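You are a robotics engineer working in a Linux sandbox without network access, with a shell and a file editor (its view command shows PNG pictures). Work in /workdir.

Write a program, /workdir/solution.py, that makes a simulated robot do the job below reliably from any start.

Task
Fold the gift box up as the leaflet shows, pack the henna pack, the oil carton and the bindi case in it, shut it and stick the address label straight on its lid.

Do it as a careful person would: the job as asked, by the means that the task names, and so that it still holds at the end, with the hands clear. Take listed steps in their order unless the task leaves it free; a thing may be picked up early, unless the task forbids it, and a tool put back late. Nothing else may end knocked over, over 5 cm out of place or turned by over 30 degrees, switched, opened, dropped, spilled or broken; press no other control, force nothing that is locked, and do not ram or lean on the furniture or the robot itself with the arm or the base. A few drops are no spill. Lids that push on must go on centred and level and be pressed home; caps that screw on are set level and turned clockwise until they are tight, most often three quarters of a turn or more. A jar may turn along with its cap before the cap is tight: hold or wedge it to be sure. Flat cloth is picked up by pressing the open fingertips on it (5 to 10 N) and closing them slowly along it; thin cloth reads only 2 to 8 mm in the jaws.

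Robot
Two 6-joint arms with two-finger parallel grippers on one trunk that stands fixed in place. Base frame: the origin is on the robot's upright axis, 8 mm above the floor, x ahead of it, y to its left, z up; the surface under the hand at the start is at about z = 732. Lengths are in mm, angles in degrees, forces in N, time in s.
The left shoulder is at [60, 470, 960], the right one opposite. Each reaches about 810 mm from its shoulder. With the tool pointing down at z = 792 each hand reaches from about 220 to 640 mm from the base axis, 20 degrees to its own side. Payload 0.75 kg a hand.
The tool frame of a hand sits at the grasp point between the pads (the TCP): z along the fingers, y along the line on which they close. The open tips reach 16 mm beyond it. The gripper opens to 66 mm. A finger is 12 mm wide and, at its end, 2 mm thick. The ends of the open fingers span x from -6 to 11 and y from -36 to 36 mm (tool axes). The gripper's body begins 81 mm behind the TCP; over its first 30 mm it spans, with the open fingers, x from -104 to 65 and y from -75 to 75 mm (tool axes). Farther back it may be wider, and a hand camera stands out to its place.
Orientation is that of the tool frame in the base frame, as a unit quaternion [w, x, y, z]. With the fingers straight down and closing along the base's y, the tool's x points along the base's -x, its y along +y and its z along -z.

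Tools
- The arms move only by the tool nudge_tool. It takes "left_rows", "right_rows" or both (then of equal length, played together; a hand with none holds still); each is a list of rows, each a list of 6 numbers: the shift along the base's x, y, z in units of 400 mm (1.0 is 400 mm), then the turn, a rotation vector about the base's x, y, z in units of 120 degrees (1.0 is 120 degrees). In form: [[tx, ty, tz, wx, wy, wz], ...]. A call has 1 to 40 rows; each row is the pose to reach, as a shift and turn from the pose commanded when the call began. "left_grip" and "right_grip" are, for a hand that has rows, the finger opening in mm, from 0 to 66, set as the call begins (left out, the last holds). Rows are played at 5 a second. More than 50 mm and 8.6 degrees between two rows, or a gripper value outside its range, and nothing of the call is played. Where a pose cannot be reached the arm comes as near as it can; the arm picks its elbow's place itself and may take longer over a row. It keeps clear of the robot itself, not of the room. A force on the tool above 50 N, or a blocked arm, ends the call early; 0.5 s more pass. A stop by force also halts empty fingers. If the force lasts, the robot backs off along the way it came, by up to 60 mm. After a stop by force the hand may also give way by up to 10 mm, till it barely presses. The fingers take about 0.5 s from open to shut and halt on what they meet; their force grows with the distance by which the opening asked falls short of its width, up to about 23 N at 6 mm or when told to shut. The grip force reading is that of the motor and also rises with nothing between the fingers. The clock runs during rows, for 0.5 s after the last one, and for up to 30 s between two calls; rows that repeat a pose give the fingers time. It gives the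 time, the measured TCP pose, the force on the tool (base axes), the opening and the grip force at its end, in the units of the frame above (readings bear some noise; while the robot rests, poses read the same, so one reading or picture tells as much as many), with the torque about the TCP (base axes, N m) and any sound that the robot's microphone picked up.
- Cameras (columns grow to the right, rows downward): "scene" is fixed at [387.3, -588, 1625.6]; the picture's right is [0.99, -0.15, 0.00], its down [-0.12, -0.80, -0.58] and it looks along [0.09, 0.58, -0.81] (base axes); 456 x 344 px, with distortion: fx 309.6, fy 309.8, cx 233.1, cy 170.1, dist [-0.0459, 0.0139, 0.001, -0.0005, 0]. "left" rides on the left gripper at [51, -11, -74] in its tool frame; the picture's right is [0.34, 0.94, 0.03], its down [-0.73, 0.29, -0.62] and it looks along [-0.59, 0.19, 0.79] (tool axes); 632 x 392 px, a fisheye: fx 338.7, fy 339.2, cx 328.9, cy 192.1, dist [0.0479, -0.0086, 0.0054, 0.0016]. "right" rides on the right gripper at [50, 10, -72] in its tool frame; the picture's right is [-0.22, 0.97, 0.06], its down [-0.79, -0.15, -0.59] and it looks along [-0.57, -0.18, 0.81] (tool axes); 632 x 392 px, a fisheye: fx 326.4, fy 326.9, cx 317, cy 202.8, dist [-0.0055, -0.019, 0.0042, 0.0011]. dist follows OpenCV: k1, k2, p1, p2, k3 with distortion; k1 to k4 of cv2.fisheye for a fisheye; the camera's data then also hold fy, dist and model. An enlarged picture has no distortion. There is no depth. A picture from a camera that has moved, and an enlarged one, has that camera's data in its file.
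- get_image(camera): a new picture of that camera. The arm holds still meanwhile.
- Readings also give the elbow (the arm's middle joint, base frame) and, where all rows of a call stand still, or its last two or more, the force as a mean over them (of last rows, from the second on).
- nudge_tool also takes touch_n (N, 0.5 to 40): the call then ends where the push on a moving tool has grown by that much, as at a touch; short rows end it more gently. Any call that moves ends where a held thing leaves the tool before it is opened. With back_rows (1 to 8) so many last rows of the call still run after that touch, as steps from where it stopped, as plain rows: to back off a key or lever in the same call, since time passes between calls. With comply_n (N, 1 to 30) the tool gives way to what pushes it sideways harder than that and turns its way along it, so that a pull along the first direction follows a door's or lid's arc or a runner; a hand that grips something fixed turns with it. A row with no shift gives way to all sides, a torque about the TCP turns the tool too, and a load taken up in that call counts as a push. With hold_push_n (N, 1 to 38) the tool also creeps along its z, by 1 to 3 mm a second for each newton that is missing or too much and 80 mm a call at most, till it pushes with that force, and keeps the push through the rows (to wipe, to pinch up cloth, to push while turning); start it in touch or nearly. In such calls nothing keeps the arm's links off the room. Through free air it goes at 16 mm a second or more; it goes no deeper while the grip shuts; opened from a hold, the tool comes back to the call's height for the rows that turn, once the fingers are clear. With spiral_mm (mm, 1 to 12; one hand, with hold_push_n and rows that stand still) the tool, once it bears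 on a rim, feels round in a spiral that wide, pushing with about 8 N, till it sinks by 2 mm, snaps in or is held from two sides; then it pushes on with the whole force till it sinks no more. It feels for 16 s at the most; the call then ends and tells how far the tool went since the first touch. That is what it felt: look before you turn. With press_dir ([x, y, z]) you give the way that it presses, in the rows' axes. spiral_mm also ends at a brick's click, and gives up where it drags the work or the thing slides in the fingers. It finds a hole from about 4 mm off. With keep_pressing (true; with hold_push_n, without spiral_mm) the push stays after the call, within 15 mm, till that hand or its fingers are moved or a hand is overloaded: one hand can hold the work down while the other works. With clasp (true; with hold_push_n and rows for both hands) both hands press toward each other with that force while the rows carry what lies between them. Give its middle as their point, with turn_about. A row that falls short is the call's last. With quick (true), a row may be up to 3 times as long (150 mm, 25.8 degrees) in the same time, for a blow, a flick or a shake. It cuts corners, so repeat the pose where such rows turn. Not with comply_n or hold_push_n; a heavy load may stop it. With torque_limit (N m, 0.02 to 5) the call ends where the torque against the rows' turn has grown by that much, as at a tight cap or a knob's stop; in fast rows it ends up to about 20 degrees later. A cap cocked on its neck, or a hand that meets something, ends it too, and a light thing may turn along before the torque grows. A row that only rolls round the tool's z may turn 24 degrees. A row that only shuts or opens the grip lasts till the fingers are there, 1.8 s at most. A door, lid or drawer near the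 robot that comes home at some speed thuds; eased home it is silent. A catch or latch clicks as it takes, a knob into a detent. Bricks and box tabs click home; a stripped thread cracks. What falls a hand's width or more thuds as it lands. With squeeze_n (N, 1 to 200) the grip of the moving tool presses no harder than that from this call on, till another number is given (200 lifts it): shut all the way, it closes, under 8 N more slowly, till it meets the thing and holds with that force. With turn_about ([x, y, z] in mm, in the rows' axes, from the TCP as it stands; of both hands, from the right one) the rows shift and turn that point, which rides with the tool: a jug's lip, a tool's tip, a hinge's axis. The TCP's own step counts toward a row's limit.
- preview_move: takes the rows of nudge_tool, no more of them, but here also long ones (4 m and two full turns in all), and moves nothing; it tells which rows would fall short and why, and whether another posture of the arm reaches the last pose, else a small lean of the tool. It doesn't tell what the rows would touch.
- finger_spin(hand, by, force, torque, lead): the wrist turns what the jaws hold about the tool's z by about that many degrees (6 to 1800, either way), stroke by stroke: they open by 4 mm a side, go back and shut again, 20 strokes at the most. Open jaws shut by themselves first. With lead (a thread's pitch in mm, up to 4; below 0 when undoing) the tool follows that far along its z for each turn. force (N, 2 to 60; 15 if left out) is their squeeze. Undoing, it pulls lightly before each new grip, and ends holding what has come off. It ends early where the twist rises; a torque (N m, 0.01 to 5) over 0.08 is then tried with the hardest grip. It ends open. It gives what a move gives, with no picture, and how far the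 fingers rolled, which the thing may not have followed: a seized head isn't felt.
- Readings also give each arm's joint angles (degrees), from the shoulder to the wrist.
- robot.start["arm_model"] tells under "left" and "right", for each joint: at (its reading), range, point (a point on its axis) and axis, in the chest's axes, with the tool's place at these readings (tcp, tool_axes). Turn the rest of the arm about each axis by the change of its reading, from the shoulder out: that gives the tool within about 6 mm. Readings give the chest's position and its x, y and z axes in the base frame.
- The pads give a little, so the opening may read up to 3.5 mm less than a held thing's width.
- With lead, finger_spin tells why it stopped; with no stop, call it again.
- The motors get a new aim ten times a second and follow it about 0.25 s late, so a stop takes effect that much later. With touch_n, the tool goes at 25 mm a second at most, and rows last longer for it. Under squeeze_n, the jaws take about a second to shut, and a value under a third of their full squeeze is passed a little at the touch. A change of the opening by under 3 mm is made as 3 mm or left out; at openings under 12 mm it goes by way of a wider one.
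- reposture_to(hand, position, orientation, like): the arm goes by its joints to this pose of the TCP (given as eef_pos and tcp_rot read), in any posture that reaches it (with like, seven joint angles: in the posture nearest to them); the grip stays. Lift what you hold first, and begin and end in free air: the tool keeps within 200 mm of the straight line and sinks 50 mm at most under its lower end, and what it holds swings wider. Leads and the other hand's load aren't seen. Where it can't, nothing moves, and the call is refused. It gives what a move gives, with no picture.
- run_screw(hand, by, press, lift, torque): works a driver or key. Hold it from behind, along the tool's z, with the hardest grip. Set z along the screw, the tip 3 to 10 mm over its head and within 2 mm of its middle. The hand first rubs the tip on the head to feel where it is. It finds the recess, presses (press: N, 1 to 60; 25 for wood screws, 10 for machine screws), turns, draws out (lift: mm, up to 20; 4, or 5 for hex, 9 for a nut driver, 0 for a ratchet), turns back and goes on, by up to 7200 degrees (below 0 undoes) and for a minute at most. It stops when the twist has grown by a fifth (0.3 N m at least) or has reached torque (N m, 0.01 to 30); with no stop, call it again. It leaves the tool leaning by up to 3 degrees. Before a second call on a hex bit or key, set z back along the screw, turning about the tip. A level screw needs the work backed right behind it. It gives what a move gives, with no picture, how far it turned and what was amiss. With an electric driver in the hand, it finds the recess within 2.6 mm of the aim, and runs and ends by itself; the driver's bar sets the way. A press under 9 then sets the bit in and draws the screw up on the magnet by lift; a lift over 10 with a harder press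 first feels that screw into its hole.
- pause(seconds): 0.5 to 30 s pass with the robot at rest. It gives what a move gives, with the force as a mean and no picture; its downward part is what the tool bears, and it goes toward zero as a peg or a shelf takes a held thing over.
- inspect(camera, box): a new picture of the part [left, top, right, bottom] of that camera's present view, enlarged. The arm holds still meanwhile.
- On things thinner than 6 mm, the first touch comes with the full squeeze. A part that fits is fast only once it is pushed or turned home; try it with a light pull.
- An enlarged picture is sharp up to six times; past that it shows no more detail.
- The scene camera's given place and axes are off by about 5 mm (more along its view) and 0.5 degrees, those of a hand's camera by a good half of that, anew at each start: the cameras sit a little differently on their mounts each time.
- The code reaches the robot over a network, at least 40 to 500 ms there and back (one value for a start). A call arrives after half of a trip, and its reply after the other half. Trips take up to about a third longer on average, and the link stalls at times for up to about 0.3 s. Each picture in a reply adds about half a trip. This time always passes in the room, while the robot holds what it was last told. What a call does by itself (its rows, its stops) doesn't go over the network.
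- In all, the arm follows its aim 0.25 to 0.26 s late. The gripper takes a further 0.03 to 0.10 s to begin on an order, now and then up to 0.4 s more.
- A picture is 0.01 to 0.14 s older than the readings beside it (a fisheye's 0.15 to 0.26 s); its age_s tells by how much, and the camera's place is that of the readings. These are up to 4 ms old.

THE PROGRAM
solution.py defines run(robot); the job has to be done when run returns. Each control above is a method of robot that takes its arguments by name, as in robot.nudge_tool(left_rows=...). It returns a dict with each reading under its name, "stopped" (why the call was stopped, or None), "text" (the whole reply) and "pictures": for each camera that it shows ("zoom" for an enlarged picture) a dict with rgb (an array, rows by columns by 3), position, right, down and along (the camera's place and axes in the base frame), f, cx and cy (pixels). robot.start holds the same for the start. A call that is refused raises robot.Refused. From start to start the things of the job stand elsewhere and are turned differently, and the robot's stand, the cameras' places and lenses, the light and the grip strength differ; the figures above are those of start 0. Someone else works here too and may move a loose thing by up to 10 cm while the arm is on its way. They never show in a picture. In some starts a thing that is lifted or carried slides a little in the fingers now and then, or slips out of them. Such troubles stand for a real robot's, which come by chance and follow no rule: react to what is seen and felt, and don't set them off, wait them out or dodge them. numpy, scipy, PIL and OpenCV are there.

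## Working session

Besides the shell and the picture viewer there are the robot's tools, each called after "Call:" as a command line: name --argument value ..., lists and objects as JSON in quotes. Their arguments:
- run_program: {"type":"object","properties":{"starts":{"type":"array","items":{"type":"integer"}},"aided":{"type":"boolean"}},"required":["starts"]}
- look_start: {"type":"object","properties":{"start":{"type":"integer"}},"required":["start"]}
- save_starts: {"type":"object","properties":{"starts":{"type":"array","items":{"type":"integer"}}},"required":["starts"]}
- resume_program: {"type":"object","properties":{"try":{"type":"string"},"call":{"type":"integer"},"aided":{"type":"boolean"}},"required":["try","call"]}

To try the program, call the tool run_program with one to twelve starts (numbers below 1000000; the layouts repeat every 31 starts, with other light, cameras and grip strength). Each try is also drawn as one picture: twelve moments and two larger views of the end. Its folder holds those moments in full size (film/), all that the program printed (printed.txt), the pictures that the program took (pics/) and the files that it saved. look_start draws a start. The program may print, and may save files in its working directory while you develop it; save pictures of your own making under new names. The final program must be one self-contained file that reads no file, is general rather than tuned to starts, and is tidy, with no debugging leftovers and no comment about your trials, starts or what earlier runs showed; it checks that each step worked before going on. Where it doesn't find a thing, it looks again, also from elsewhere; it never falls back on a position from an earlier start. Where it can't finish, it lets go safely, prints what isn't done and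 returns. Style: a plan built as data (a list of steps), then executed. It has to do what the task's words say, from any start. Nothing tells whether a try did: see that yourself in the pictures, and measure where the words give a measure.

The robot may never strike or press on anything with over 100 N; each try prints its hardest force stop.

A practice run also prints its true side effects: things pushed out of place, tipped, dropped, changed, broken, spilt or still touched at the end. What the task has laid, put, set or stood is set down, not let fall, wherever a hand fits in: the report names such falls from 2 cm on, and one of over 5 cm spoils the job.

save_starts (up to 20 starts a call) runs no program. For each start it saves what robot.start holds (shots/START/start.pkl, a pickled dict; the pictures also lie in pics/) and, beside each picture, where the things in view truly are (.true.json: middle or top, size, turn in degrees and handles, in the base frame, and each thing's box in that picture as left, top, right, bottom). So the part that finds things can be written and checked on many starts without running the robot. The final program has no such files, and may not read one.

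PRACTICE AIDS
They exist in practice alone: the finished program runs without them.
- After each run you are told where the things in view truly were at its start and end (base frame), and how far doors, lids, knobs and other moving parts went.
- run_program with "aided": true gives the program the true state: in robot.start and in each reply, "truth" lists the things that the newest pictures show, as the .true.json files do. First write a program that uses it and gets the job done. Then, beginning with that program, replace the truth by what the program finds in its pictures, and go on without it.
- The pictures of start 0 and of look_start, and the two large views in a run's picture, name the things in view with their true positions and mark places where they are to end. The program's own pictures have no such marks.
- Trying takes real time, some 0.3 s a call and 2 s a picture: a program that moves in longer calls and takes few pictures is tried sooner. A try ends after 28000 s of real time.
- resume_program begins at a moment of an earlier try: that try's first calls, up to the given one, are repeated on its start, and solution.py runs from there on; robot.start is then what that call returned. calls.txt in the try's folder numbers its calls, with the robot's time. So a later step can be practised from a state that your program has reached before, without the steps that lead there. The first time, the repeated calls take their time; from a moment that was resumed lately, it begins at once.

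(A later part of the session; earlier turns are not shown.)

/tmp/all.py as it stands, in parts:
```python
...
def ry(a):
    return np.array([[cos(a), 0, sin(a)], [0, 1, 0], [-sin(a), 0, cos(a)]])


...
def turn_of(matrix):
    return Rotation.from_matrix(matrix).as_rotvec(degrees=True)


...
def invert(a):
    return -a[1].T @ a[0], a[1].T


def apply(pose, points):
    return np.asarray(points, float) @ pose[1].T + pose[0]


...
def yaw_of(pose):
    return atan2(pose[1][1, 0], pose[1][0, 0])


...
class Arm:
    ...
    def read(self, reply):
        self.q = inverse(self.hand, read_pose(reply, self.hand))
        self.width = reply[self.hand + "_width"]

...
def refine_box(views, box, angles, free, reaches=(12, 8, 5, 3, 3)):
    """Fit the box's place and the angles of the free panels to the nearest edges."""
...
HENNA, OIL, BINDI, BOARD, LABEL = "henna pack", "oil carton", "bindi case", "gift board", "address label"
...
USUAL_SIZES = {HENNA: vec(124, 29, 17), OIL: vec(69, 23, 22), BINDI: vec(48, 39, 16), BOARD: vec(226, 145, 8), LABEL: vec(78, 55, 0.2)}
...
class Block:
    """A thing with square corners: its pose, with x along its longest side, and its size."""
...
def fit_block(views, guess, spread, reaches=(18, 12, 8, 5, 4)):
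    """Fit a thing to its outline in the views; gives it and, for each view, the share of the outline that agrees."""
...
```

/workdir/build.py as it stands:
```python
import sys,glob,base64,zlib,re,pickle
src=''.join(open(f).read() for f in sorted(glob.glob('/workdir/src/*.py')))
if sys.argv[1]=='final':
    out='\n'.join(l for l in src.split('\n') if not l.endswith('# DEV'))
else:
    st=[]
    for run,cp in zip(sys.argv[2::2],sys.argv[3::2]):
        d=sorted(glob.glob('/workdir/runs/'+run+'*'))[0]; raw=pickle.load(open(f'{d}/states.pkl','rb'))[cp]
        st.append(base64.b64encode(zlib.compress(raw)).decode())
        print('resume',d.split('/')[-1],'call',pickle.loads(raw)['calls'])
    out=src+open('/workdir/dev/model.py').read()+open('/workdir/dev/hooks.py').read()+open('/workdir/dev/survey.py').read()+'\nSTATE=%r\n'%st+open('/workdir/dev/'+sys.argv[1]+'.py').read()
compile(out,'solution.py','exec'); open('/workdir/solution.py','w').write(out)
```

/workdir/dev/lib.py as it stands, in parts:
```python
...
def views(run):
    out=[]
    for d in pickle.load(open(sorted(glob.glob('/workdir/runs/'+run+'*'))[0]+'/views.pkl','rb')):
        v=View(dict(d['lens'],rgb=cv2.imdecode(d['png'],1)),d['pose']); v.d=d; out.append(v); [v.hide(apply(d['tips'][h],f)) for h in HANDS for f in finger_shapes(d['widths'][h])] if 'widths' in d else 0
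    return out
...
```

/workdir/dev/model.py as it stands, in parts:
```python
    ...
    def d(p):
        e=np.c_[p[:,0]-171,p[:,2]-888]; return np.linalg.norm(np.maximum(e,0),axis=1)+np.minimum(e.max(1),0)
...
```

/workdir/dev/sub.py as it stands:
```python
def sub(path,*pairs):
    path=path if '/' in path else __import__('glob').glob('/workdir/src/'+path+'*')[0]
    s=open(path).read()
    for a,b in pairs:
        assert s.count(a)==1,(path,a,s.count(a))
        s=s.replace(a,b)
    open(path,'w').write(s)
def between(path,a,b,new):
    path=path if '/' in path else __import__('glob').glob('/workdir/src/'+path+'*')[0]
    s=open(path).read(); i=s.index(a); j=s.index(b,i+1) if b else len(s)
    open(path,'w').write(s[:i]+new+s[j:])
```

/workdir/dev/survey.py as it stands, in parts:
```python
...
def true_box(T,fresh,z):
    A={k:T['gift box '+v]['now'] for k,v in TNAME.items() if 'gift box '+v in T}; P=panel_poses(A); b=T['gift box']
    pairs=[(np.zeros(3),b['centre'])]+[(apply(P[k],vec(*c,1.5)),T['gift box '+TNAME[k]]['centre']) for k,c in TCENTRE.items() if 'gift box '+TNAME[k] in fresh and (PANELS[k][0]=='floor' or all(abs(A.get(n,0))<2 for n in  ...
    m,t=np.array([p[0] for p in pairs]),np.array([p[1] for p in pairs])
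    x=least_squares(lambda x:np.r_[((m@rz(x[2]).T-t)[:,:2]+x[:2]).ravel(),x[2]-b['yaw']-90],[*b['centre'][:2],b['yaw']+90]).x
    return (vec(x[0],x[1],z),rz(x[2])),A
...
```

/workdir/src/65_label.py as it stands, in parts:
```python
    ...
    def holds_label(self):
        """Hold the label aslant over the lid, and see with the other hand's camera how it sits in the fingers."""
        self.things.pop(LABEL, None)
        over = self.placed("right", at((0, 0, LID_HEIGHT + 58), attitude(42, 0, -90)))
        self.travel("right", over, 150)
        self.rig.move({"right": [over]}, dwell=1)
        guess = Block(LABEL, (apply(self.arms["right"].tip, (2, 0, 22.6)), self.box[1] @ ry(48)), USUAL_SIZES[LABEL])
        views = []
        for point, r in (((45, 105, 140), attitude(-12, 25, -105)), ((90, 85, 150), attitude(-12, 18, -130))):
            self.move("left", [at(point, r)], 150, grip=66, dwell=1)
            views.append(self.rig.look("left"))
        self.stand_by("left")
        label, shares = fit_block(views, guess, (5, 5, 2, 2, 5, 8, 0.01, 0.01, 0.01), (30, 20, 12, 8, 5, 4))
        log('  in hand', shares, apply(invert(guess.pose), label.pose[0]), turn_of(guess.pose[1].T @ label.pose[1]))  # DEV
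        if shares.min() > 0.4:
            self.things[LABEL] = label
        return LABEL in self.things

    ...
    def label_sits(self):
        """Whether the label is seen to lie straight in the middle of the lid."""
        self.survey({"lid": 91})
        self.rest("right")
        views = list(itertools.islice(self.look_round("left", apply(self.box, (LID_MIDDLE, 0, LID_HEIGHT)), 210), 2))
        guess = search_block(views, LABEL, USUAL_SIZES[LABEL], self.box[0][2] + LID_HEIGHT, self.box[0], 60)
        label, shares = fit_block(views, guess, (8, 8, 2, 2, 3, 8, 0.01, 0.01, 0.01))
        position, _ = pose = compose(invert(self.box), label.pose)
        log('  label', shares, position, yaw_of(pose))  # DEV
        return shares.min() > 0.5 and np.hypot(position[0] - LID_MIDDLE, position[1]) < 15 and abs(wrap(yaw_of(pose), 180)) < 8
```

View /workdir/pics/m.png

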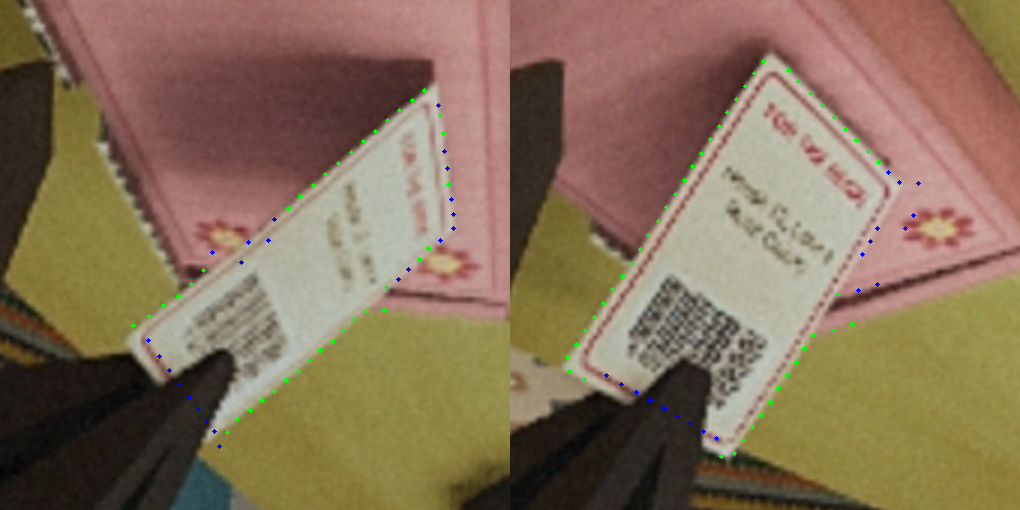

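```bash
cd /workdir && cat > /tmp/a.py <<'E'
exec(open('/workdir/dev/lib.py').read())
VV=views('078')
V=[v for v in VV if 643<v.d['call']<651]; box=V[0].d['box']; tip=V[0].d['tips']['right']; A=V[0].d['angles']
guess = Block(LABEL, (apply(tip, (2, 0, 22.6)), box[1] @ ry(48)), USUAL_SIZES[LABEL])
label, shares = fit_block(V, guess, (5, 5, 2, 2, 5, 8)+(0.01, 0.01, 0.01), (30, 20, 12, 8, 5, 4))
b2,_=refine_box(V,box,A,[])
T=V[-1].d['truth']; tb=true_box(T,V[-1].d['fresh'],T['gift box']['centre'][2]-1.5)[0]
print('guess',apply(invert(box),guess.pose[0]),'fit',apply(invert(box),label.pose[0]),'rel',apply(invert(b2),label.pose[0]),'true',apply(invert(tb),T[LABEL]['centre']), yaw_of(b2)-yaw_of(box), T['gift box'])
E
python3 /tmp/a.py
```

```text
guess [12.28 -1.79 93.76] fit [12.83  3.11 96.07] rel [15.17  4.48 96.07] true [12.16 -0.36 93.5 ] -0.035286450979914896 {'name': 'gift box', 'centre': [392.0, 4.0, 733.0], 'size': [176.0, 103.0, 3.0], 'yaw': -96.0, 'tilt': 0, 'foot_top_z': [731.0, 734.0]}
```

```bash
cd /workdir && cat >> /tmp/a.py <<'E'
for sp in ((5, 5, 0.3, 1, 5, 8,2,2,.01),(4, 4, 0.01, 1, 5, 8,3,3,.01),(4, 3, 0.01, 0.01, 4, 8,3,3,.01)):
    label, shares = fit_block(V, guess, sp, (30, 20, 12, 8, 5, 4)); print(apply(invert(box),label.pose[0]),shares,label.size, turn_of(guess.pose[1].T @ label.pose[1]))
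E
python3 /tmp/a.py | tail -3
```

```text
[13.72  3.   94.68] [0.63 0.7 ] [75.04 54.67  0.2 ] [-0.05  3.33  0.93]
[12.64  1.17 93.36] [0.6  0.72] [75.6  55.58  0.2 ] [0.12 2.65 1.03]
[12.65  1.23 93.35] [0.61 0.72] [75.62 55.37  0.2 ] [0.   2.72 1.02]
```

```bash
cd /workdir && python3 - <<'E'
exec(open('/workdir/dev/sub.py').read())
sub('65',("(5, 5, 2, 2, 5, 8, 0.01, 0.01, 0.01), (30, 20, 12, 8, 5, 4)","(4, 4, 0.01, 0.01, 4, 8, 3, 3, 0.01), (30, 20, 12, 8, 5, 4)"),
("fit_block(views, guess, (8, 8, 2, 2, 3, 8, 0.01, 0.01, 0.01))","fit_block(views, guess, (4, 4, 1, 1, 2, 5, 0.01, 0.01, 0.01), (6, 4, 4))"))
E
python3 dev/dryfull.py "[0]" 2>&1 | tail -4 | cut -c1-200; python3 build.py full
```

```text
  shut_lid L card -8 rail flap 7
  shut_lid L card -14 rail flap 0
  shut_lid L card -13 rail flap 2
```

Call:
run_program --starts '[0,1,2,6,9,13,16,17]' --aided true

```text
start 0: the program ran to its end; ended at 807 s after 389 calls; force stops 0; side effects: none; picture: runs/079_start0/film.png
truly, at the start (base frame, mm): gift box middle [367.0, 45.0, 734.0], turned -72.0 degrees; henna pack middle [540.0, 341.0, 749.0], turned 67.0 degrees; gift box inside top [371.0, 46.0, 735.0], turned -72.0 degrees; oil carton middle [470.0, 352.0, 752.0], turned 85.0 degrees; bindi case middle [412.0, 369.0, 748.0], turned 121.0 degrees; address label middle [425.0, -357.0, 808.0], turned -62.0 degrees; gift box right front ear middle [326.0, -80.0, 734.0], turned to -0.0 degrees (shut 90.0, open 0.0); gift box right outer wall middle [402.0, -65.0, 734.0], turned to -0.0 degrees (shut 90.0, open 0.0); gift box right wall top middle [411.0, -93.0, 734.0], turned to -0.0 degrees (shut 90.0, open 0.0); gift box right inner wall middle [419.0, -121.0, 734.0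], turned to -0.0 degrees (shut 90.0, open 0.0); gift box front wall middle [293.0, 22.0, 734.0], turned to 0.0 degrees (shut 90.0, open 0.0); gift box right back ear middle [472.0, -34.0, 734.0], turned to 0.0 degrees (shut 90.0, open 0.0); gift box back wall middle [441.0, 69.0, 734.0], turned to -0.0 degrees (shut 90.0, open 0.0); gift box left inner wall middle [314.0, 211.0, 734.0], turned to -0.0 degrees (shut 90.0, open 0.0); gift box right lid wing middle [544.0, 0.0, 734.0], turned to 0.0 degrees (shut 90.0, open 0.0); gift box left wall top middle [323.0, 183.0, 734.0], turned to -0.0 degrees (shut 90.0, open 0.0)
truly, at the end (base frame, mm): gift box middle [373.0, 45.0, 734.0], turned -91.0 degrees; henna pack middle [540.0, 341.0, 749.0], turned 67.0 degrees; gift box inside top [377.0, 45.0, 735.0], turned -91.0 degrees; oil carton middle [470.0, 352.0, 752.0], turned 85.0 degrees; bindi case middle [412.0, 369.0, 748.0], turned 121.0 degrees; address label middle [425.0, -357.0, 808.0], turned -62.0 degrees; gift box right wall top middle [372.0, -76.0, 779.0], turned to 36.1 degrees (shut 90.0, open 0.0); gift box right inner wall middle [372.0, -52.0, 791.0], turned to 72.8 degrees (shut 90.0, open 0.0); gift box left lid wing middle [443.0, 140.0, 836.0], turned to -1.5 degrees (shut 90.0, open 0.0); gift box right lid wing middle [443.0, -52.0, 836.0], turned to -9.8 degrees (shut 90.0, open 0.0); gift box left inner wall middle [375.0, 219.0, 735.0], turned to -0.0 degrees (shut 90.0, open 0.0); gift box right outer wall middle [372.0, -60.0, 755.0], turned to 52.0 degrees (shut 90.0, open 0.0); gift box left wall top middle [375.0, 190.0, 735.0], turned to 0.2 degrees (shut 90.0, open 0.0); gift box right front ear middle [339.0, -40.0, 762.0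], turned to 90.1 degrees (shut 90.0, open 0.0); gift box left front ear middle [341.0, 128.0, 762.0], turned to 95.0 degrees (shut 90.0, open 0.0); gift box left outer wall middle [374.0, 160.0, 734.0], turned to 0.9 degrees (shut 90.0, open 0.0)
truly, parts that move: gift box right front ear turns from 90 (shut) to 0 (open) degrees: -0 at the start, -4.3 to 159.2 on the way, 90.1 at the end; gift box right outer wall turns from 90 (shut) to 0 (open) degrees: -0 at the start, -0 to 91.3 on the way, 52 at the end; gift box right wall top turns from 90 (shut) to 0 (open) degrees: -0 at the start, -0.4 to 66 on the way, 36.1 at the end; gift box right inner wall turns from 90 (shut) to 0 (open) degrees: -0 at the start, -0 to 122.7 on the way, 72.8 at the end; gift box front wall turns from 90 (shut) to 0 (open) degrees: 0 at the start, 0 to 136.7 on the way, 81.3 at the end; gift box right back ear turns from 90 (shut) to 0 (open) degrees: 0 at the start, -5.8 to 150.2 on the way, 89.6 at the end; gift box back wall turns from 90 (shut) to 0 (open) degrees: -0 at the start, -0 to 112 on the way, 81 at the end; gift box left inner wall turns from 90 (shut) to 0 (open) degrees: -0 at the start, -0 to -0 on the way, -0 at the end
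FAILED 12 its check failed

start 1: the program ran to its end; ended at 665 s after 289 calls; force stops 1, the hardest at 53 N; side effects: none; picture: runs/079_start1/film.png
truly, at the start (base frame, mm): gift box middle [384.0, 35.0, 745.0], turned -93.0 degrees; henna pack middle [612.0, 349.0, 759.0], turned 135.0 degrees; gift box inside top [388.0, 34.0, 746.0], turned -93.0 degrees; oil carton middle [575.0, 295.0, 761.0], turned 101.0 degrees; bindi case middle [511.0, 272.0, 759.0], turned 57.0 degrees; address label middle [411.0, -401.0, 818.0], turned -70.0 degrees; gift box left inner wall middle [394.0, 208.0, 745.0], turned to -0.0 degrees (shut 90.0, open 0.0); gift box left wall top middle [392.0, 179.0, 745.0], turned to -0.0 degrees (shut 90.0, open 0.0); gift box left outer wall middle [390.0, 149.0, 745.0], turned to -0.0 degrees (shut 90.0, open 0.0); gift box left front ear middle [313.0, 146.0, 745.0], turned to -0.0 degrees (shut 90.0, open 0.0); gift box right front ear middle [301.0, -68.0, 745.0], turned to -0.0 degrees (shut 90.0, open 0.0); gift box left back ear middle [466.0, 137.0, 745.0], turned to 0.0 degrees (shut 90.0, open 0.0); gift box right outer wall middle [377.0, -80.0, 745.0], turned to -0.0 degrees (shut 90.0, open 0.0); gift box right wall top middle [376.0, -110.0, 745.0], turned to -0.0 degrees (shut 90.0, open 0.0); gift box front wall middle [306.0, 39.0, 745.0], turned to 0.0 degrees (shut 90.0, open 0.0); gift box right inner wall middle [374.0, -139.0, 745.0], turned to -0.0 degrees (shut 90.0, open 0.0)
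truly, at the end (base frame, mm): gift box middle [372.0, 19.0, 745.0], turned -117.0 degrees; henna pack middle [612.0, 349.0, 759.0], turned 135.0 degrees; gift box inside top [375.0, 17.0, 746.0], turned -117.0 degrees; oil carton middle [575.0, 295.0, 761.0], turned 101.0 degrees; bindi case middle [511.0, 272.0, 759.0], turned 57.0 degrees; address label middle [411.0, -401.0, 818.0], turned -70.0 degrees; gift box right lid wing middle [400.0, -103.0, 844.0], turned to 0.0 degrees (shut 90.0, open 0.0); gift box left inner wall middle [451.0, 174.0, 746.0], turned to 0.6 degrees (shut 90.0, open 0.0); gift box right inner wall middle [293.0, -136.0, 747.0], turned to 1.2 degrees (shut 90.0, open 0.0); gift box left lid wing middle [490.0, 66.0, 843.0], turned to -10.5 degrees (shut 90.0, open 0.0); gift box left front ear middle [372.0, 138.0, 770.0], turned to 16.6 degrees (shut 90.0, open 0.0); gift box left wall top middle [437.0, 148.0, 745.0], turned to 0.6 degrees (shut 90.0, open 0.0); gift box right wall top middle [306.0, -110.0, 745.0], turned to 1.1 degrees (shut 90.0, open 0.0); gift box right front ear middle [268.0, -49.0, 768.0], turned to -5.3 degrees (shut 90.0, open 0.0); gift box left back ear middle [452.0, 87.0, 774.0], turned to 56.0 degrees (shut 90.0, open 0.0); gift box left outer wall middle [424.0, 121.0, 745.0], turned to 0.6 degrees (shut 90.0, open 0.0)
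truly, parts that move: gift box left inner wall turns from 90 (shut) to 0 (open) degrees: -0 at the start, -0 to 1 on the way, 0.6 at the end; gift box left wall top turns from 90 (shut) to 0 (open) degrees: -0 at the start, -0.7 to 3.7 on the way, 0.6 at the end; gift box left outer wall turns from 90 (shut) to 0 (open) degrees: -0 at the start, -6.1 to 0.6 on the way, 0.6 at the end; gift box left front ear turns from 90 (shut) to 0 (open) degrees: -0 at the start, -4.7 to 37.2 on the way, 16.6 at the end; gift box right front ear turns from 90 (shut) to 0 (open) degrees: -0 at the start, -11.8 to -0 on the way, -5.3 at the end; gift box left back ear turns from 90 (shut) to 0 (open) degrees: 0 at the start, -5.8 to 108.1 on the way, 56 at the end; gift box right outer wall turns from 90 (shut) to 0 (open) degrees: -0 at the start, -0 to 2.6 on the way, 0.5 at the end; gift box right wall top turns from 90 (shut) to 0 (open) degrees: -0 at the start, -0 to 5.1 on the way, 1.1 at the end
Trouble at 'fold in the left ears': a hand ran into something.
Trouble at 'fold in the left ears': the right hand cannot reach along its path.
Trouble at 'fold in the left ears': the right hand cannot reach along its path.
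FAILED 8 its check failed

start 2: the program ran to its end; ended at 1067 s after 514 calls; force stops 1, the hardest at 50 N; side effects: bk box flap is still touched; picture: runs/079_start2/film.png
truly, at the start (base frame, mm): gift box middle [312.0, -44.0, 734.0], turned -92.0 degrees; henna pack middle [542.0, 218.0, 749.0], turned 53.0 degrees; gift box inside top [316.0, -44.0, 736.0], turned -92.0 degrees; oil carton middle [458.0, 249.0, 752.0], turned 137.0 degrees; bindi case middle [383.0, 272.0, 748.0], turned -21.0 degrees; address label middle [319.0, -390.0, 808.0], turned -98.0 degrees; gift box left inner wall middle [319.0, 129.0, 734.0], turned to -0.0 degrees (shut 90.0, open 0.0); gift box left wall top middle [318.0, 100.0, 734.0], turned to -0.0 degrees (shut 90.0, open 0.0); gift board middle [457.0, 234.0, 737.0], turned -110.0 degrees; gift box left back ear middle [393.0, 60.0, 734.0], turned to 0.0 degrees (shut 90.0, open 0.0); gift box left outer wall middle [317.0, 71.0, 734.0], turned to -0.0 degrees (shut 90.0, open 0.0); gift box left lid wing middle [471.0, 46.0, 734.0], turned to 0.0 degrees (shut 90.0, open 0.0); gift box left front ear middle [240.0, 66.0, 734.0], turned to -0.0 degrees (shut 90.0, open 0.0); gift box back wall middle [391.0, -47.0, 734.0], turned to -0.0 degrees (shut 90.0, open 0.0); gift box lid middle [467.0, -50.0, 734.0], turned to -0.0 degrees (shut 90.0, open 0.0); gift box front wall middle [235.0, -42.0, 734.0], turned to 0.0 degrees (shut 90.0, open 0.0)
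truly, at the end (base frame, mm): gift box middle [382.0, -1.0, 734.0], turned -91.0 degrees; henna pack middle [410.0, 2.0, 744.0], turned 88.0 degrees; gift box inside top [386.0, -1.0, 736.0], turned -91.0 degrees; oil carton middle [458.0, 249.0, 752.0], turned 137.0 degrees; bindi case middle [384.0, 272.0, 748.0], turned -21.0 degrees; address label middle [319.0, -390.0, 808.0], turned -98.0 degrees; gift box lid middle [437.0, -1.0, 837.0], turned to -4.1 degrees (shut 90.0, open 0.0); gift box tuck flap middle [442.0, -1.0, 910.0], turned to 0.7 degrees (shut 90.0, open 0.0); gift box left lid wing middle [442.0, 94.0, 837.0], turned to -10.5 degrees (shut 90.0, open 0.0); gift box back wall middle [434.0, -1.0, 761.0], turned to 90.0 degrees (shut 90.0, open 0.0); gift box right lid wing middle [436.0, -97.0, 838.0], turned to 0.0 degrees (shut 90.0, open 0.0); gift box left wall top middle [383.0, 85.0, 788.0], turned to 85.6 degrees (shut 90.0, open 0.0); gift box right wall top middle [381.0, -86.0, 788.0], turned to 76.4 degrees (shut 90.0, open 0.0); gift box left back ear middle [412.0, 84.0, 759.0], turned to 89.4 degrees (shut 90.0, open 0.0); gift box left inner wall middle [383.0, 81.0, 762.0], turned to 93.6 degrees (shut 90.0, open 0.0); gift box left outer wall middle [383.0, 88.0, 761.0], turned to 89.5 degrees (shut 90.0, open 0.0)
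truly, parts that move: gift box left inner wall turns from 90 (shut) to 0 (open) degrees: -0 at the start, -0 to 112.8 on the way, 93.6 at the end; gift box left wall top turns from 90 (shut) to 0 (open) degrees: -0 at the start, -0.7 to 98.5 on the way, 85.6 at the end; gift box left back ear turns from 90 (shut) to 0 (open) degrees: 0 at the start, -6 to 150.8 on the way, 89.4 at the end; gift box left outer wall turns from 90 (shut) to 0 (open) degrees: -0 at the start, -0.8 to 90.5 on the way, 89.5 at the end; gift box left lid wing turns from 90 (shut) to 0 (open) degrees: 0 at the start, -23.3 to 0 on the way, -10.5 at the end; gift box left front ear turns from 90 (shut) to 0 (open) degrees: -0 at the start, -2.9 to 161 on the way, 89.4 at the end; gift box back wall turns from 90 (shut) to 0 (open) degrees: -0 at the start, -0 to 110.3 on the way, 90 at the end; gift box lid turns from 90 (shut) to 0 (open) degrees: -0 at the start, -4.1 to 14.2 on the way, -4.1 at the end
Trouble at 'raise the front wall': a hand ran into something.
Trouble at 'pack the henna pack': the left hand cannot reach along its path.
row 1 steps farther than a row can; nothing moved

start 6: the program ran to its end; ended at 794 s after 366 calls; force stops 0; side effects: none; picture: runs/079_start6/film.png
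truly, at the start (base frame, mm): gift box middle [293.0, -26.0, 736.0], turned -83.0 degrees; henna pack middle [431.0, 285.0, 751.0], turned 56.0 degrees; gift box inside top [297.0, -26.0, 737.0], turned -83.0 degrees; oil carton middle [380.0, 329.0, 753.0], turned 7.0 degrees; bindi case middle [370.0, 414.0, 752.0], turned 83.0 degrees; address label middle [292.0, -371.0, 810.0], turned -116.0 degrees; gift box back wall middle [371.0, -17.0, 736.0], turned to -0.0 degrees (shut 90.0, open 0.0); gift box right back ear middle [383.0, -123.0, 736.0], turned to 0.0 degrees (shut 90.0, open 0.0); gift box right outer wall middle [307.0, -140.0, 736.0], turned to -0.0 degrees (shut 90.0, open 0.0); gift box lid middle [446.0, -7.0, 736.0], turned to -0.0 degrees (shut 90.0, open 0.0); gift box right wall top middle [311.0, -170.0, 736.0], turned to -0.0 degrees (shut 90.0, open 0.0); gift box front wall middle [216.0, -36.0, 736.0], turned to 0.0 degrees (shut 90.0, open 0.0); gift box right lid wing middle [459.0, -102.0, 736.0], turned to 0.0 degrees (shut 90.0, open 0.0); gift box left back ear middle [356.0, 90.0, 736.0], turned to 0.0 degrees (shut 90.0, open 0.0); gift box right front ear middle [230.0, -142.0, 736.0], turned to -0.0 degrees (shut 90.0, open 0.0); gift box left outer wall middle [279.0, 88.0, 736.0], turned to -0.0 degrees (shut 90.0, open 0.0)
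truly, at the end (base frame, mm): gift box middle [379.0, -24.0, 736.0], turned -98.0 degrees; henna pack middle [431.0, 285.0, 751.0], turned 56.0 degrees; gift box inside top [383.0, -24.0, 737.0], turned -98.0 degrees; oil carton middle [380.0, 329.0, 753.0], turned 7.0 degrees; bindi case middle [370.0, 414.0, 752.0], turned 83.0 degrees; address label middle [292.0, -371.0, 810.0], turned -116.0 degrees; gift box right wall top middle [362.0, -143.0, 781.0], turned to 38.8 degrees (shut 90.0, open 0.0); gift box right inner wall middle [365.0, -119.0, 792.0], turned to 71.7 degrees (shut 90.0, open 0.0); gift box right lid wing middle [431.0, -128.0, 838.0], turned to -1.4 degrees (shut 90.0, open 0.0); gift box left lid wing middle [461.0, 62.0, 838.0], turned to -9.9 degrees (shut 90.0, open 0.0); gift box left inner wall middle [403.0, 149.0, 738.0], turned to 0.7 degrees (shut 90.0, open 0.0); gift box right outer wall middle [364.0, -127.0, 757.0], turned to 52.1 degrees (shut 90.0, open 0.0); gift box left wall top middle [399.0, 120.0, 737.0], turned to 0.8 degrees (shut 90.0, open 0.0); gift box right front ear middle [334.0, -103.0, 764.0], turned to 89.4 degrees (shut 90.0, open 0.0); gift box left front ear middle [357.0, 62.0, 764.0], turned to 98.9 degrees (shut 90.0, open 0.0); gift box right back ear middle [400.0, -113.0, 764.0], turned to 89.3 degrees (shut 90.0, open 0.0)
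truly, parts that move: gift box back wall turns from 90 (shut) to 0 (open) degrees: -0 at the start, -0 to 108.8 on the way, 80.2 at the end; gift box right back ear turns from 90 (shut) to 0 (open) degrees: 0 at the start, -1.5 to 153 on the way, 89.3 at the end; gift box right outer wall turns from 90 (shut) to 0 (open) degrees: -0 at the start, -0 to 90.9 on the way, 52.1 at the end; gift box lid turns from 90 (shut) to 0 (open) degrees: -0 at the start, -1.9 to 15 on the way, 3.6 at the end; gift box right wall top turns from 90 (shut) to 0 (open) degrees: -0 at the start, -0 to 71.3 on the way, 38.8 at the end; gift box front wall turns from 90 (shut) to 0 (open) degrees: 0 at the start, 0 to 136.7 on the way, 81.3 at the end; gift box right lid wing turns from 90 (shut) to 0 (open) degrees: 0 at the start, -3.6 to 0.1 on the way, -1.4 at the end; gift box left back ear turns from 90 (shut) to 0 (open) degrees: 0 at the start, -3.2 to 144.4 on the way, 85.9 at the end
FAILED 12 its check failed

start 9: the program ran to its end; ended at 1020 s after 491 calls; force stops 0; side effects: none; picture: runs/079_start9/film.png
truly, at the start (base frame, mm): gift box middle [356.0, 79.0, 750.0], turned -119.0 degrees; henna pack middle [260.0, 308.0, 765.0], turned -14.0 degrees; gift box inside top [360.0, 77.0, 752.0], turned -119.0 degrees; oil carton middle [314.0, 393.0, 767.0], turned -103.0 degrees; bindi case middle [326.0, 472.0, 764.0], turned -25.0 degrees; address label middle [417.0, -300.0, 824.0], turned -65.0 degrees; gift box right outer wall middle [301.0, -22.0, 750.0], turned to -0.0 degrees (shut 90.0, open 0.0); gift box right wall top middle [287.0, -48.0, 750.0], turned to -0.0 degrees (shut 90.0, open 0.0); gift box right front ear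 middle [238.0, 22.0, 750.0], turned to -0.0 degrees (shut 90.0, open 0.0); gift box right inner wall middle [273.0, -74.0, 750.0], turned to 0.0 degrees (shut 90.0, open 0.0); gift box right back ear middle [372.0, -52.0, 750.0], turned to 0.0 degrees (shut 90.0, open 0.0); gift box front wall middle [288.0, 116.0, 750.0], turned to 0.0 degrees (shut 90.0, open 0.0); gift box back wall middle [425.0, 42.0, 750.0], turned to -0.0 degrees (shut 90.0, open 0.0); gift board middle [287.0, 398.0, 752.0], turned 172.0 degrees; gift box right lid wing middle [446.0, -80.0, 750.0], turned to 0.0 degrees (shut 90.0, open 0.0); gift box lid middle [492.0, 5.0, 750.0], turned to -0.0 degrees (shut 90.0, open 0.0)
truly, at the end (base frame, mm): gift box middle [389.0, 41.0, 750.0], turned -97.0 degrees; henna pack middle [420.0, 37.0, 760.0], turned -96.0 degrees; gift box inside top [393.0, 40.0, 752.0], turned -97.0 degrees; oil carton middle [314.0, 393.0, 767.0], turned -103.0 degrees; bindi case middle [326.0, 472.0, 764.0], turned -25.0 degrees; address label middle [417.0, -300.0, 824.0], turned -65.0 degrees; gift box tuck flap middle [441.0, 34.0, 926.0], turned to -0.2 degrees (shut 90.0, open 0.0); gift box lid middle [440.0, 34.0, 853.0], turned to -0.7 degrees (shut 90.0, open 0.0); gift box front wall middle [338.0, 47.0, 776.0], turned to 90.6 degrees (shut 90.0, open 0.0); gift box right wall top middle [379.0, -44.0, 804.0], turned to 80.5 degrees (shut 90.0, open 0.0); gift box right lid wing middle [433.0, -61.0, 854.0], turned to -12.6 degrees (shut 90.0, open 0.0); gift box left wall top middle [400.0, 125.0, 803.0], turned to 86.6 degrees (shut 90.0, open 0.0); gift box right inner wall middle [379.0, -40.0, 779.0], turned to 98.7 degrees (shut 90.0, open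 0.0); gift box right outer wall middle [378.0, -47.0, 777.0], turned to 89.5 degrees (shut 90.0, open 0.0); gift box left lid wing middle [452.0, 130.0, 854.0], turned to 0.0 degrees (shut 90.0, open 0.0); gift box left front ear middle [371.0, 128.0, 775.0], turned to 89.8 degrees (shut 90.0, open 0.0)
truly, parts that move: gift box right outer wall turns from 90 (shut) to 0 (open) degrees: -0 at the start, -0.2 to 91.2 on the way, 89.5 at the end; gift box right wall top turns from 90 (shut) to 0 (open) degrees: -0 at the start, -0.7 to 82.6 on the way, 80.5 at the end; gift box right front ear turns from 90 (shut) to 0 (open) degrees: -0 at the start, -6.2 to 159.7 on the way, 89.5 at the end; gift box right inner wall turns from 90 (shut) to 0 (open) degrees: 0 at the start, 0 to 113.8 on the way, 98.7 at the end; gift box right back ear turns from 90 (shut) to 0 (open) degrees: 0 at the start, -5.8 to 151.2 on the way, 89.4 at the end; gift box front wall turns from 90 (shut) to 0 (open) degrees: 0 at the start, 0 to 137.6 on the way, 90.6 at the end; gift box back wall turns from 90 (shut) to 0 (open) degrees: -0 at the start, -0 to 110.9 on the way, 90.3 at the end; gift box right lid wing turns from 90 (shut) to 0 (open) degrees: 0 at the start, -26.7 to 0 on the way, -12.6 at the end
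Trouble at 'pack the henna pack': the left hand cannot reach along its path.
Trouble at 'pack the henna pack': the left hand cannot reach along its path.
Trouble at 'pack the henna pack': the left hand cannot reach along its path.
FAILED 17 its check failed

start 13: the program ran to its end; ended at 1173 s after 593 calls; force stops 0; side effects: none; picture: runs/079_start13/film.png
truly, at the start (base frame, mm): gift box middle [376.0, -114.0, 750.0], turned -100.0 degrees; henna pack middle [558.0, 292.0, 764.0], turned 127.0 degrees; gift box inside top [379.0, -115.0, 751.0], turned -100.0 degrees; oil carton middle [492.0, 243.0, 767.0], turned -151.0 degrees; bindi case middle [403.0, 224.0, 763.0], turned -34.0 degrees; address label middle [387.0, -433.0, 823.0], turned -126.0 degrees; gift box right outer wall middle [355.0, -227.0, 750.0], turned to -0.0 degrees (shut 90.0, open 0.0); gift box left inner wall middle [406.0, 57.0, 750.0], turned to -0.0 degrees (shut 90.0, open 0.0); gift box right wall top middle [350.0, -257.0, 750.0], turned to -0.0 degrees (shut 90.0, open 0.0); gift box right back ear middle [432.0, -233.0, 750.0], turned to 0.0 degrees (shut 90.0, open 0.0); gift box left front ear middle [319.0, 5.0, 750.0], turned to -0.0 degrees (shut 90.0, open 0.0); gift box left wall top middle [401.0, 28.0, 750.0], turned to -0.0 degrees (shut 90.0, open 0.0); gift box right front ear middle [281.0, -206.0, 750.0], turned to -0.0 degrees (shut 90.0, open 0.0); gift box right inner wall middle [345.0, -285.0, 750.0], turned to -0.0 degrees (shut 90.0, open 0.0); gift box left outer wall middle [396.0, -1.0, 750.0], turned to -0.0 degrees (shut 90.0, open 0.0); gift box back wall middle [452.0, -128.0, 750.0], turned to -0.0 degrees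 (shut 90.0, open 0.0)
truly, at the end (base frame, mm): gift box middle [377.0, 3.0, 750.0], turned -91.0 degrees; henna pack middle [409.0, -1.0, 760.0], turned 90.0 degrees; gift box inside top [381.0, 3.0, 751.0], turned -91.0 degrees; oil carton middle [492.0, 243.0, 767.0], turned -151.0 degrees; bindi case middle [403.0, 224.0, 763.0], turned -34.0 degrees; address label middle [387.0, -433.0, 823.0], turned -126.0 degrees; gift box tuck flap middle [430.0, 3.0, 925.0], turned to 0.0 degrees (shut 90.0, open 0.0); gift box lid middle [429.0, 3.0, 853.0], turned to -0.9 degrees (shut 90.0, open 0.0); gift box left lid wing middle [434.0, 98.0, 853.0], turned to -12.0 degrees (shut 90.0, open 0.0); gift box left wall top middle [378.0, 88.0, 803.0], turned to 83.7 degrees (shut 90.0, open 0.0); gift box front wall middle [326.0, 4.0, 776.0], turned to 90.6 degrees (shut 90.0, open 0.0); gift box left inner wall middle [378.0, 85.0, 778.0], turned to 95.5 degrees (shut 90.0, open 0.0); gift box right lid wing middle [428.0, -93.0, 853.0], turned to -0.2 degrees (shut 90.0, open 0.0); gift box left outer wall middle [378.0, 92.0, 776.0], turned to 89.5 degrees (shut 90.0, open 0.0); gift box right wall top middle [376.0, -82.0, 804.0], turned to 76.5 degrees (shut 90.0, open 0.0); gift box back wall middle [428.0, 3.0, 776.0], turned to 90.0 degrees (shut 90.0, open 0.0)
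truly, parts that move: gift box right outer wall turns from 90 (shut) to 0 (open) degrees: -0 at the start, -0 to 90.9 on the way, 89.6 at the end; gift box left inner wall turns from 90 (shut) to 0 (open) degrees: -0 at the start, -0 to 111.6 on the way, 95.5 at the end; gift box right wall top turns from 90 (shut) to 0 (open) degrees: -0 at the start, -0.1 to 82.6 on the way, 76.5 at the end; gift box right back ear turns from 90 (shut) to 0 (open) degrees: 0 at the start, -1.5 to 153.1 on the way, 89.5 at the end; gift box left front ear turns from 90 (shut) to 0 (open) degrees: -0 at the start, -4.6 to 161.1 on the way, 89.6 at the end; gift box left wall top turns from 90 (shut) to 0 (open) degrees: -0 at the start, -0.5 to 98.4 on the way, 83.7 at the end; gift box right front ear turns from 90 (shut) to 0 (open) degrees: -0 at the start, -4.6 to 154.9 on the way, 89.5 at the end; gift box right inner wall turns from 90 (shut) to 0 (open) degrees: -0 at the start, -0 to 113.4 on the way, 102.5 at the end
Trouble at 'pack the henna pack': the henna pack is nowhere to be seen.
Trouble at 'pack the henna pack': the henna pack is nowhere to be seen.
Trouble at 'pack the henna pack': the henna pack is nowhere to be seen.
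FAILED 17 its check failed

start 16: the program ran to its end; ended at 1059 s after 520 calls; force stops 0; side effects: bk cones was dropped, not set down; bk oil was dropped, not set down; henna pack was let fall 8 cm into its place; oil carton was let fall 6 cm into its place; picture: runs/079_start16/film.png
truly, at the start (base frame, mm): gift box middle [318.0, -61.0, 746.0], turned -90.0 degrees; henna pack middle [462.0, 166.0, 761.0], turned 98.0 degrees; gift box inside top [322.0, -61.0, 747.0], turned -90.0 degrees; oil carton middle [521.0, 161.0, 763.0], turned 115.0 degrees; bindi case middle [604.0, 165.0, 761.0], turned 171.0 degrees; address label middle [292.0, -421.0, 819.0], turned -111.0 degrees; gift box right outer wall middle [318.0, -176.0, 746.0], turned to -0.0 degrees (shut 90.0, open 0.0); gift box right wall top middle [318.0, -206.0, 746.0], turned to -0.0 degrees (shut 90.0, open 0.0); gift box right front ear middle [242.0, -168.0, 746.0], turned to -0.0 degrees (shut 90.0, open 0.0); gift box right back ear middle [395.0, -168.0, 746.0], turned to 0.0 degrees (shut 90.0, open 0.0); gift box right inner wall middle [318.0, -235.0, 746.0], turned to -0.0 degrees (shut 90.0, open 0.0); gift box left wall top middle [318.0, 84.0, 746.0], turned to -0.0 degrees (shut 90.0, open 0.0); gift box left inner wall middle [318.0, 113.0, 746.0], turned to -0.0 degrees (shut 90.0, open 0.0); gift box left outer wall middle [318.0, 54.0, 746.0], turned to -0.0 degrees (shut 90.0, open 0.0); gift box left front ear middle [241.0, 46.0, 746.0], turned to -0.0 degrees (shut 90.0, open 0.0); gift box front wall middle [240.0, -61.0, 746.0], turned to 0.0 degrees (shut 90.0, open 0.0)
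truly, at the end (base frame, mm): gift box middle [350.0, -143.0, 746.0], turned -28.0 degrees; henna pack middle [412.0, -39.0, 753.0], turned 87.0 degrees; gift box inside top [352.0, -140.0, 747.0], turned -28.0 degrees; oil carton middle [373.0, -52.0, 755.0], turned 83.0 degrees; bindi case middle [354.0, 26.0, 752.0], turned 176.0 degrees; address label middle [292.0, -421.0, 819.0], turned -111.0 degrees; gift box tuck flap middle [370.0, -105.0, 921.0], turned to -0.8 degrees (shut 90.0, open 0.0); gift box lid middle [372.0, -101.0, 849.0], turned to 3.8 degrees (shut 90.0, open 0.0); gift box front wall middle [326.0, -189.0, 772.0], turned to 90.5 degrees (shut 90.0, open 0.0); gift box right wall top middle [425.0, -183.0, 799.0], turned to 84.9 degrees (shut 90.0, open 0.0); gift box left wall top middle [275.0, -104.0, 799.0], turned to 82.0 degrees (shut 90.0, open 0.0); gift box right lid wing middle [457.0, -146.0, 849.0], turned to -0.3 degrees (shut 90.0, open 0.0); gift box right inner wall middle [422.0, -181.0, 774.0], turned to 94.3 degrees (shut 90.0, open 0.0); gift box left lid wing middle [288.0, -55.0, 849.0], turned to -3.8 degrees (shut 90.0, open 0.0); gift box right outer wall middle [428.0, -184.0, 772.0], turned to 89.5 degrees (shut 90.0, open 0.0); gift box left inner wall middle [278.0, -105.0, 774.0], turned to 97.1 degrees (shut 90.0, open 0.0)
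truly, parts that move: gift box right outer wall turns from 90 (shut) to 0 (open) degrees: -0 at the start, -0.2 to 91.1 on the way, 89.5 at the end; gift box right wall top turns from 90 (shut) to 0 (open) degrees: -0 at the start, -0 to 98.4 on the way, 84.9 at the end; gift box right front ear turns from 90 (shut) to 0 (open) degrees: -0 at the start, -5.7 to 156.1 on the way, 89.4 at the end; gift box right back ear turns from 90 (shut) to 0 (open) degrees: 0 at the start, -1.4 to 153.9 on the way, 89.4 at the end; gift box right inner wall turns from 90 (shut) to 0 (open) degrees: -0 at the start, -0 to 113.2 on the way, 94.3 at the end; gift box left wall top turns from 90 (shut) to 0 (open) degrees: -0 at the start, -0.6 to 98.7 on the way, 82 at the end; gift box left inner wall turns from 90 (shut) to 0 (open) degrees: -0 at the start, -0 to 112.3 on the way, 97.1 at the end; gift box left outer wall turns from 90 (shut) to 0 (open) degrees: -0 at the start, -0.9 to 90.5 on the way, 89.5 at the end
Trouble at 'make room to shut the lid': the box does not look as it should.
FAILED 21 the box does not look as it should

start 17: the program ran to its end; ended at 1355 s after 714 calls; force stops 0; side effects: none; picture: runs/079_start17/film.png
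truly, at the start (base frame, mm): gift box middle [400.0, 96.0, 744.0], turned -63.0 degrees; henna pack middle [365.0, 411.0, 760.0], turned -60.0 degrees; gift box inside top [404.0, 98.0, 746.0], turned -63.0 degrees; oil carton middle [421.0, 443.0, 763.0], turned 103.0 degrees; bindi case middle [473.0, 464.0, 759.0], turned -41.0 degrees; address label middle [522.0, -246.0, 818.0], turned -62.0 degrees; gift box front wall middle [331.0, 61.0, 744.0], turned to 0.0 degrees (shut 90.0, open 0.0); gift box right front ear middle [381.0, -34.0, 744.0], turned to -0.0 degrees (shut 90.0, open 0.0); gift box right outer wall middle [453.0, -6.0, 744.0], turned to -0.0 degrees (shut 90.0, open 0.0); gift box left front ear middle [283.0, 156.0, 744.0], turned to -0.0 degrees (shut 90.0, open 0.0); gift box right wall top middle [466.0, -33.0, 744.0], turned to -0.0 degrees (shut 90.0, open 0.0); gift box right inner wall middle [480.0, -58.0, 744.0], turned to -0.0 degrees (shut 90.0, open 0.0); gift box left outer wall middle [347.0, 198.0, 744.0], turned to -0.0 degrees (shut 90.0, open 0.0); gift box back wall middle [470.0, 132.0, 744.0], turned to -0.0 degrees (shut 90.0, open 0.0); gift box right back ear middle [517.0, 36.0, 744.0], turned to 0.0 degrees (shut 90.0, open 0.0); gift box left wall top middle [334.0, 225.0, 744.0], turned to -0.0 degrees (shut 90.0, open 0.0)
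truly, at the end (base frame, mm): gift box middle [411.0, 27.0, 744.0], turned -98.0 degrees; henna pack middle [444.0, 18.0, 754.0], turned -98.0 degrees; gift box inside top [415.0, 26.0, 746.0], turned -98.0 degrees; oil carton middle [421.0, 443.0, 763.0], turned 103.0 degrees; bindi case middle [473.0, 464.0, 759.0], turned -41.0 degrees; address label middle [522.0, -246.0, 818.0], turned -62.0 degrees; gift box tuck flap middle [419.0, 25.0, 912.0], turned to 2.1 degrees (shut 90.0, open 0.0); gift box lid middle [444.0, 22.0, 844.0], turned to 18.8 degrees (shut 90.0, open 0.0); gift box right lid wing middle [434.0, -73.0, 846.0], turned to -11.2 degrees (shut 90.0, open 0.0); gift box left lid wing middle [458.0, 117.0, 845.0], turned to -1.3 degrees (shut 90.0, open 0.0); gift box front wall middle [360.0, 34.0, 770.0], turned to 89.9 degrees (shut 90.0, open 0.0); gift box right wall top middle [399.0, -58.0, 798.0], turned to 84.0 degrees (shut 90.0, open 0.0); gift box left wall top middle [423.0, 111.0, 798.0], turned to 80.2 degrees (shut 90.0, open 0.0); gift box right inner wall middle [399.0, -54.0, 772.0], turned to 95.2 degrees (shut 90.0, open 0.0); gift box back wall middle [461.0, 19.0, 771.0], turned to 91.0 degrees (shut 90.0, open 0.0); gift box left inner wall middle [422.0, 107.0, 773.0], turned to 98.9 degrees (shut 90.0, open 0.0)
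truly, parts that move: gift box front wall turns from 90 (shut) to 0 (open) degrees: 0 at the start, 0 to 137.6 on the way, 89.9 at the end; gift box right front ear turns from 90 (shut) to 0 (open) degrees: -0 at the start, -6.1 to 162.8 on the way, 89.4 at the end; gift box right outer wall turns from 90 (shut) to 0 (open) degrees: -0 at the start, -0.4 to 91.8 on the way, 89.5 at the end; gift box left front ear turns from 90 (shut) to 0 (open) degrees: -0 at the start, -6.1 to 157.6 on the way, 89.4 at the end; gift box right wall top turns from 90 (shut) to 0 (open) degrees: -0 at the start, -0.6 to 99.2 on the way, 84 at the end; gift box right inner wall turns from 90 (shut) to 0 (open) degrees: -0 at the start, -0 to 110.5 on the way, 95.2 at the end; gift box left outer wall turns from 90 (shut) to 0 (open) degrees: -0 at the start, -0.3 to 90.5 on the way, 89.6 at the end; gift box back wall turns from 90 (shut) to 0 (open) degrees: -0 at the start, -0 to 110 on the way, 91 at the end
Trouble at 'roll in the right side wall': the right hand cannot reach along its path.
Trouble at 'pack the henna pack': the henna pack is nowhere to be seen.
Trouble at 'pack the henna pack': the henna pack is nowhere to be seen.
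Trouble at 'pack the henna pack': the henna pack is nowhere to be seen.
FAILED 17 its check failed
```

```bash
cd /workdir; cat S; ./S 079 '' 150 | cut -c1-150 | head -70
```

```text
#!/bin/bash
# summary of a batch: ./S 056 [pattern]
cd /workdir; for d in $(ls -dv runs/${1}*); do echo "== ${d#runs/} $(grep '^== check' $d/log.txt | tail -1 | cut -d' ' -f3-9)"; grep -E "${2:-^(CHECK|FAILED|Failed|.*Error|solution.Failed|__main__.Failed)}" $d/log.txt | cut -c1-${3:-170}; done; date +%H:%M
== 079_start0 s12 call 266 t 572 cpu 26
CHECK FAILED make room to fold
CHECK FAILED roll in the right side wall
CHECK FAILED roll in the right side wall
CHECK FAILED roll in the right side wall
FAILED 12 Traceback (most recent call last):
== 079_start1 s8 call 234 t 561 cpu 19
CHECK FAILED make room to fold
CHECK FAILED make room to fold
CHECK FAILED raise the front wall
CHECK FAILED raise the front wall
CHECK FAILED fold in the left ears
CHECK FAILED fold in the left ears
CHECK FAILED fold in the left ears
FAILED 8 Traceback (most recent call last):
== 079_start2 s17 call 403 t 852 cpu 36
CHECK FAILED raise the front wall
CHECK FAILED pack the henna pack
CHECK FAILED pack the henna pack
== 079_start6 s12 call 243 t 544 cpu 23
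CHECK FAILED roll in the right side wall
CHECK FAILED roll in the right side wall
CHECK FAILED roll in the right side wall
FAILED 12 Traceback (most recent call last):
== 079_start9 s17 call 366 t 813 cpu 35
CHECK FAILED fold in the left ears
CHECK FAILED pack the henna pack
CHECK FAILED pack the henna pack
CHECK FAILED pack the henna pack
CHECK FAILED pack the henna pack
FAILED 17 Traceback (most recent call last):
== 079_start13 s17 call 379 t 821 cpu 36
CHECK FAILED pack the henna pack
CHECK FAILED pack the henna pack
CHECK FAILED pack the henna pack
CHECK FAILED pack the henna pack
FAILED 17 Traceback (most recent call last):
== 079_start16 s21 call 488 t 967 cpu 43
FAILED 21 Traceback (most recent call last):
== 079_start17 s17 call 453 t 933 cpu 42
CHECK FAILED make room to fold
CHECK FAILED make room to fold
CHECK FAILED roll in the right side wall
CHECK FAILED pack the henna pack
CHECK FAILED pack the henna pack
CHECK FAILED pack the henna pack
CHECK FAILED pack the henna pack
FAILED 17 Traceback (most recent call last):
15:26
```

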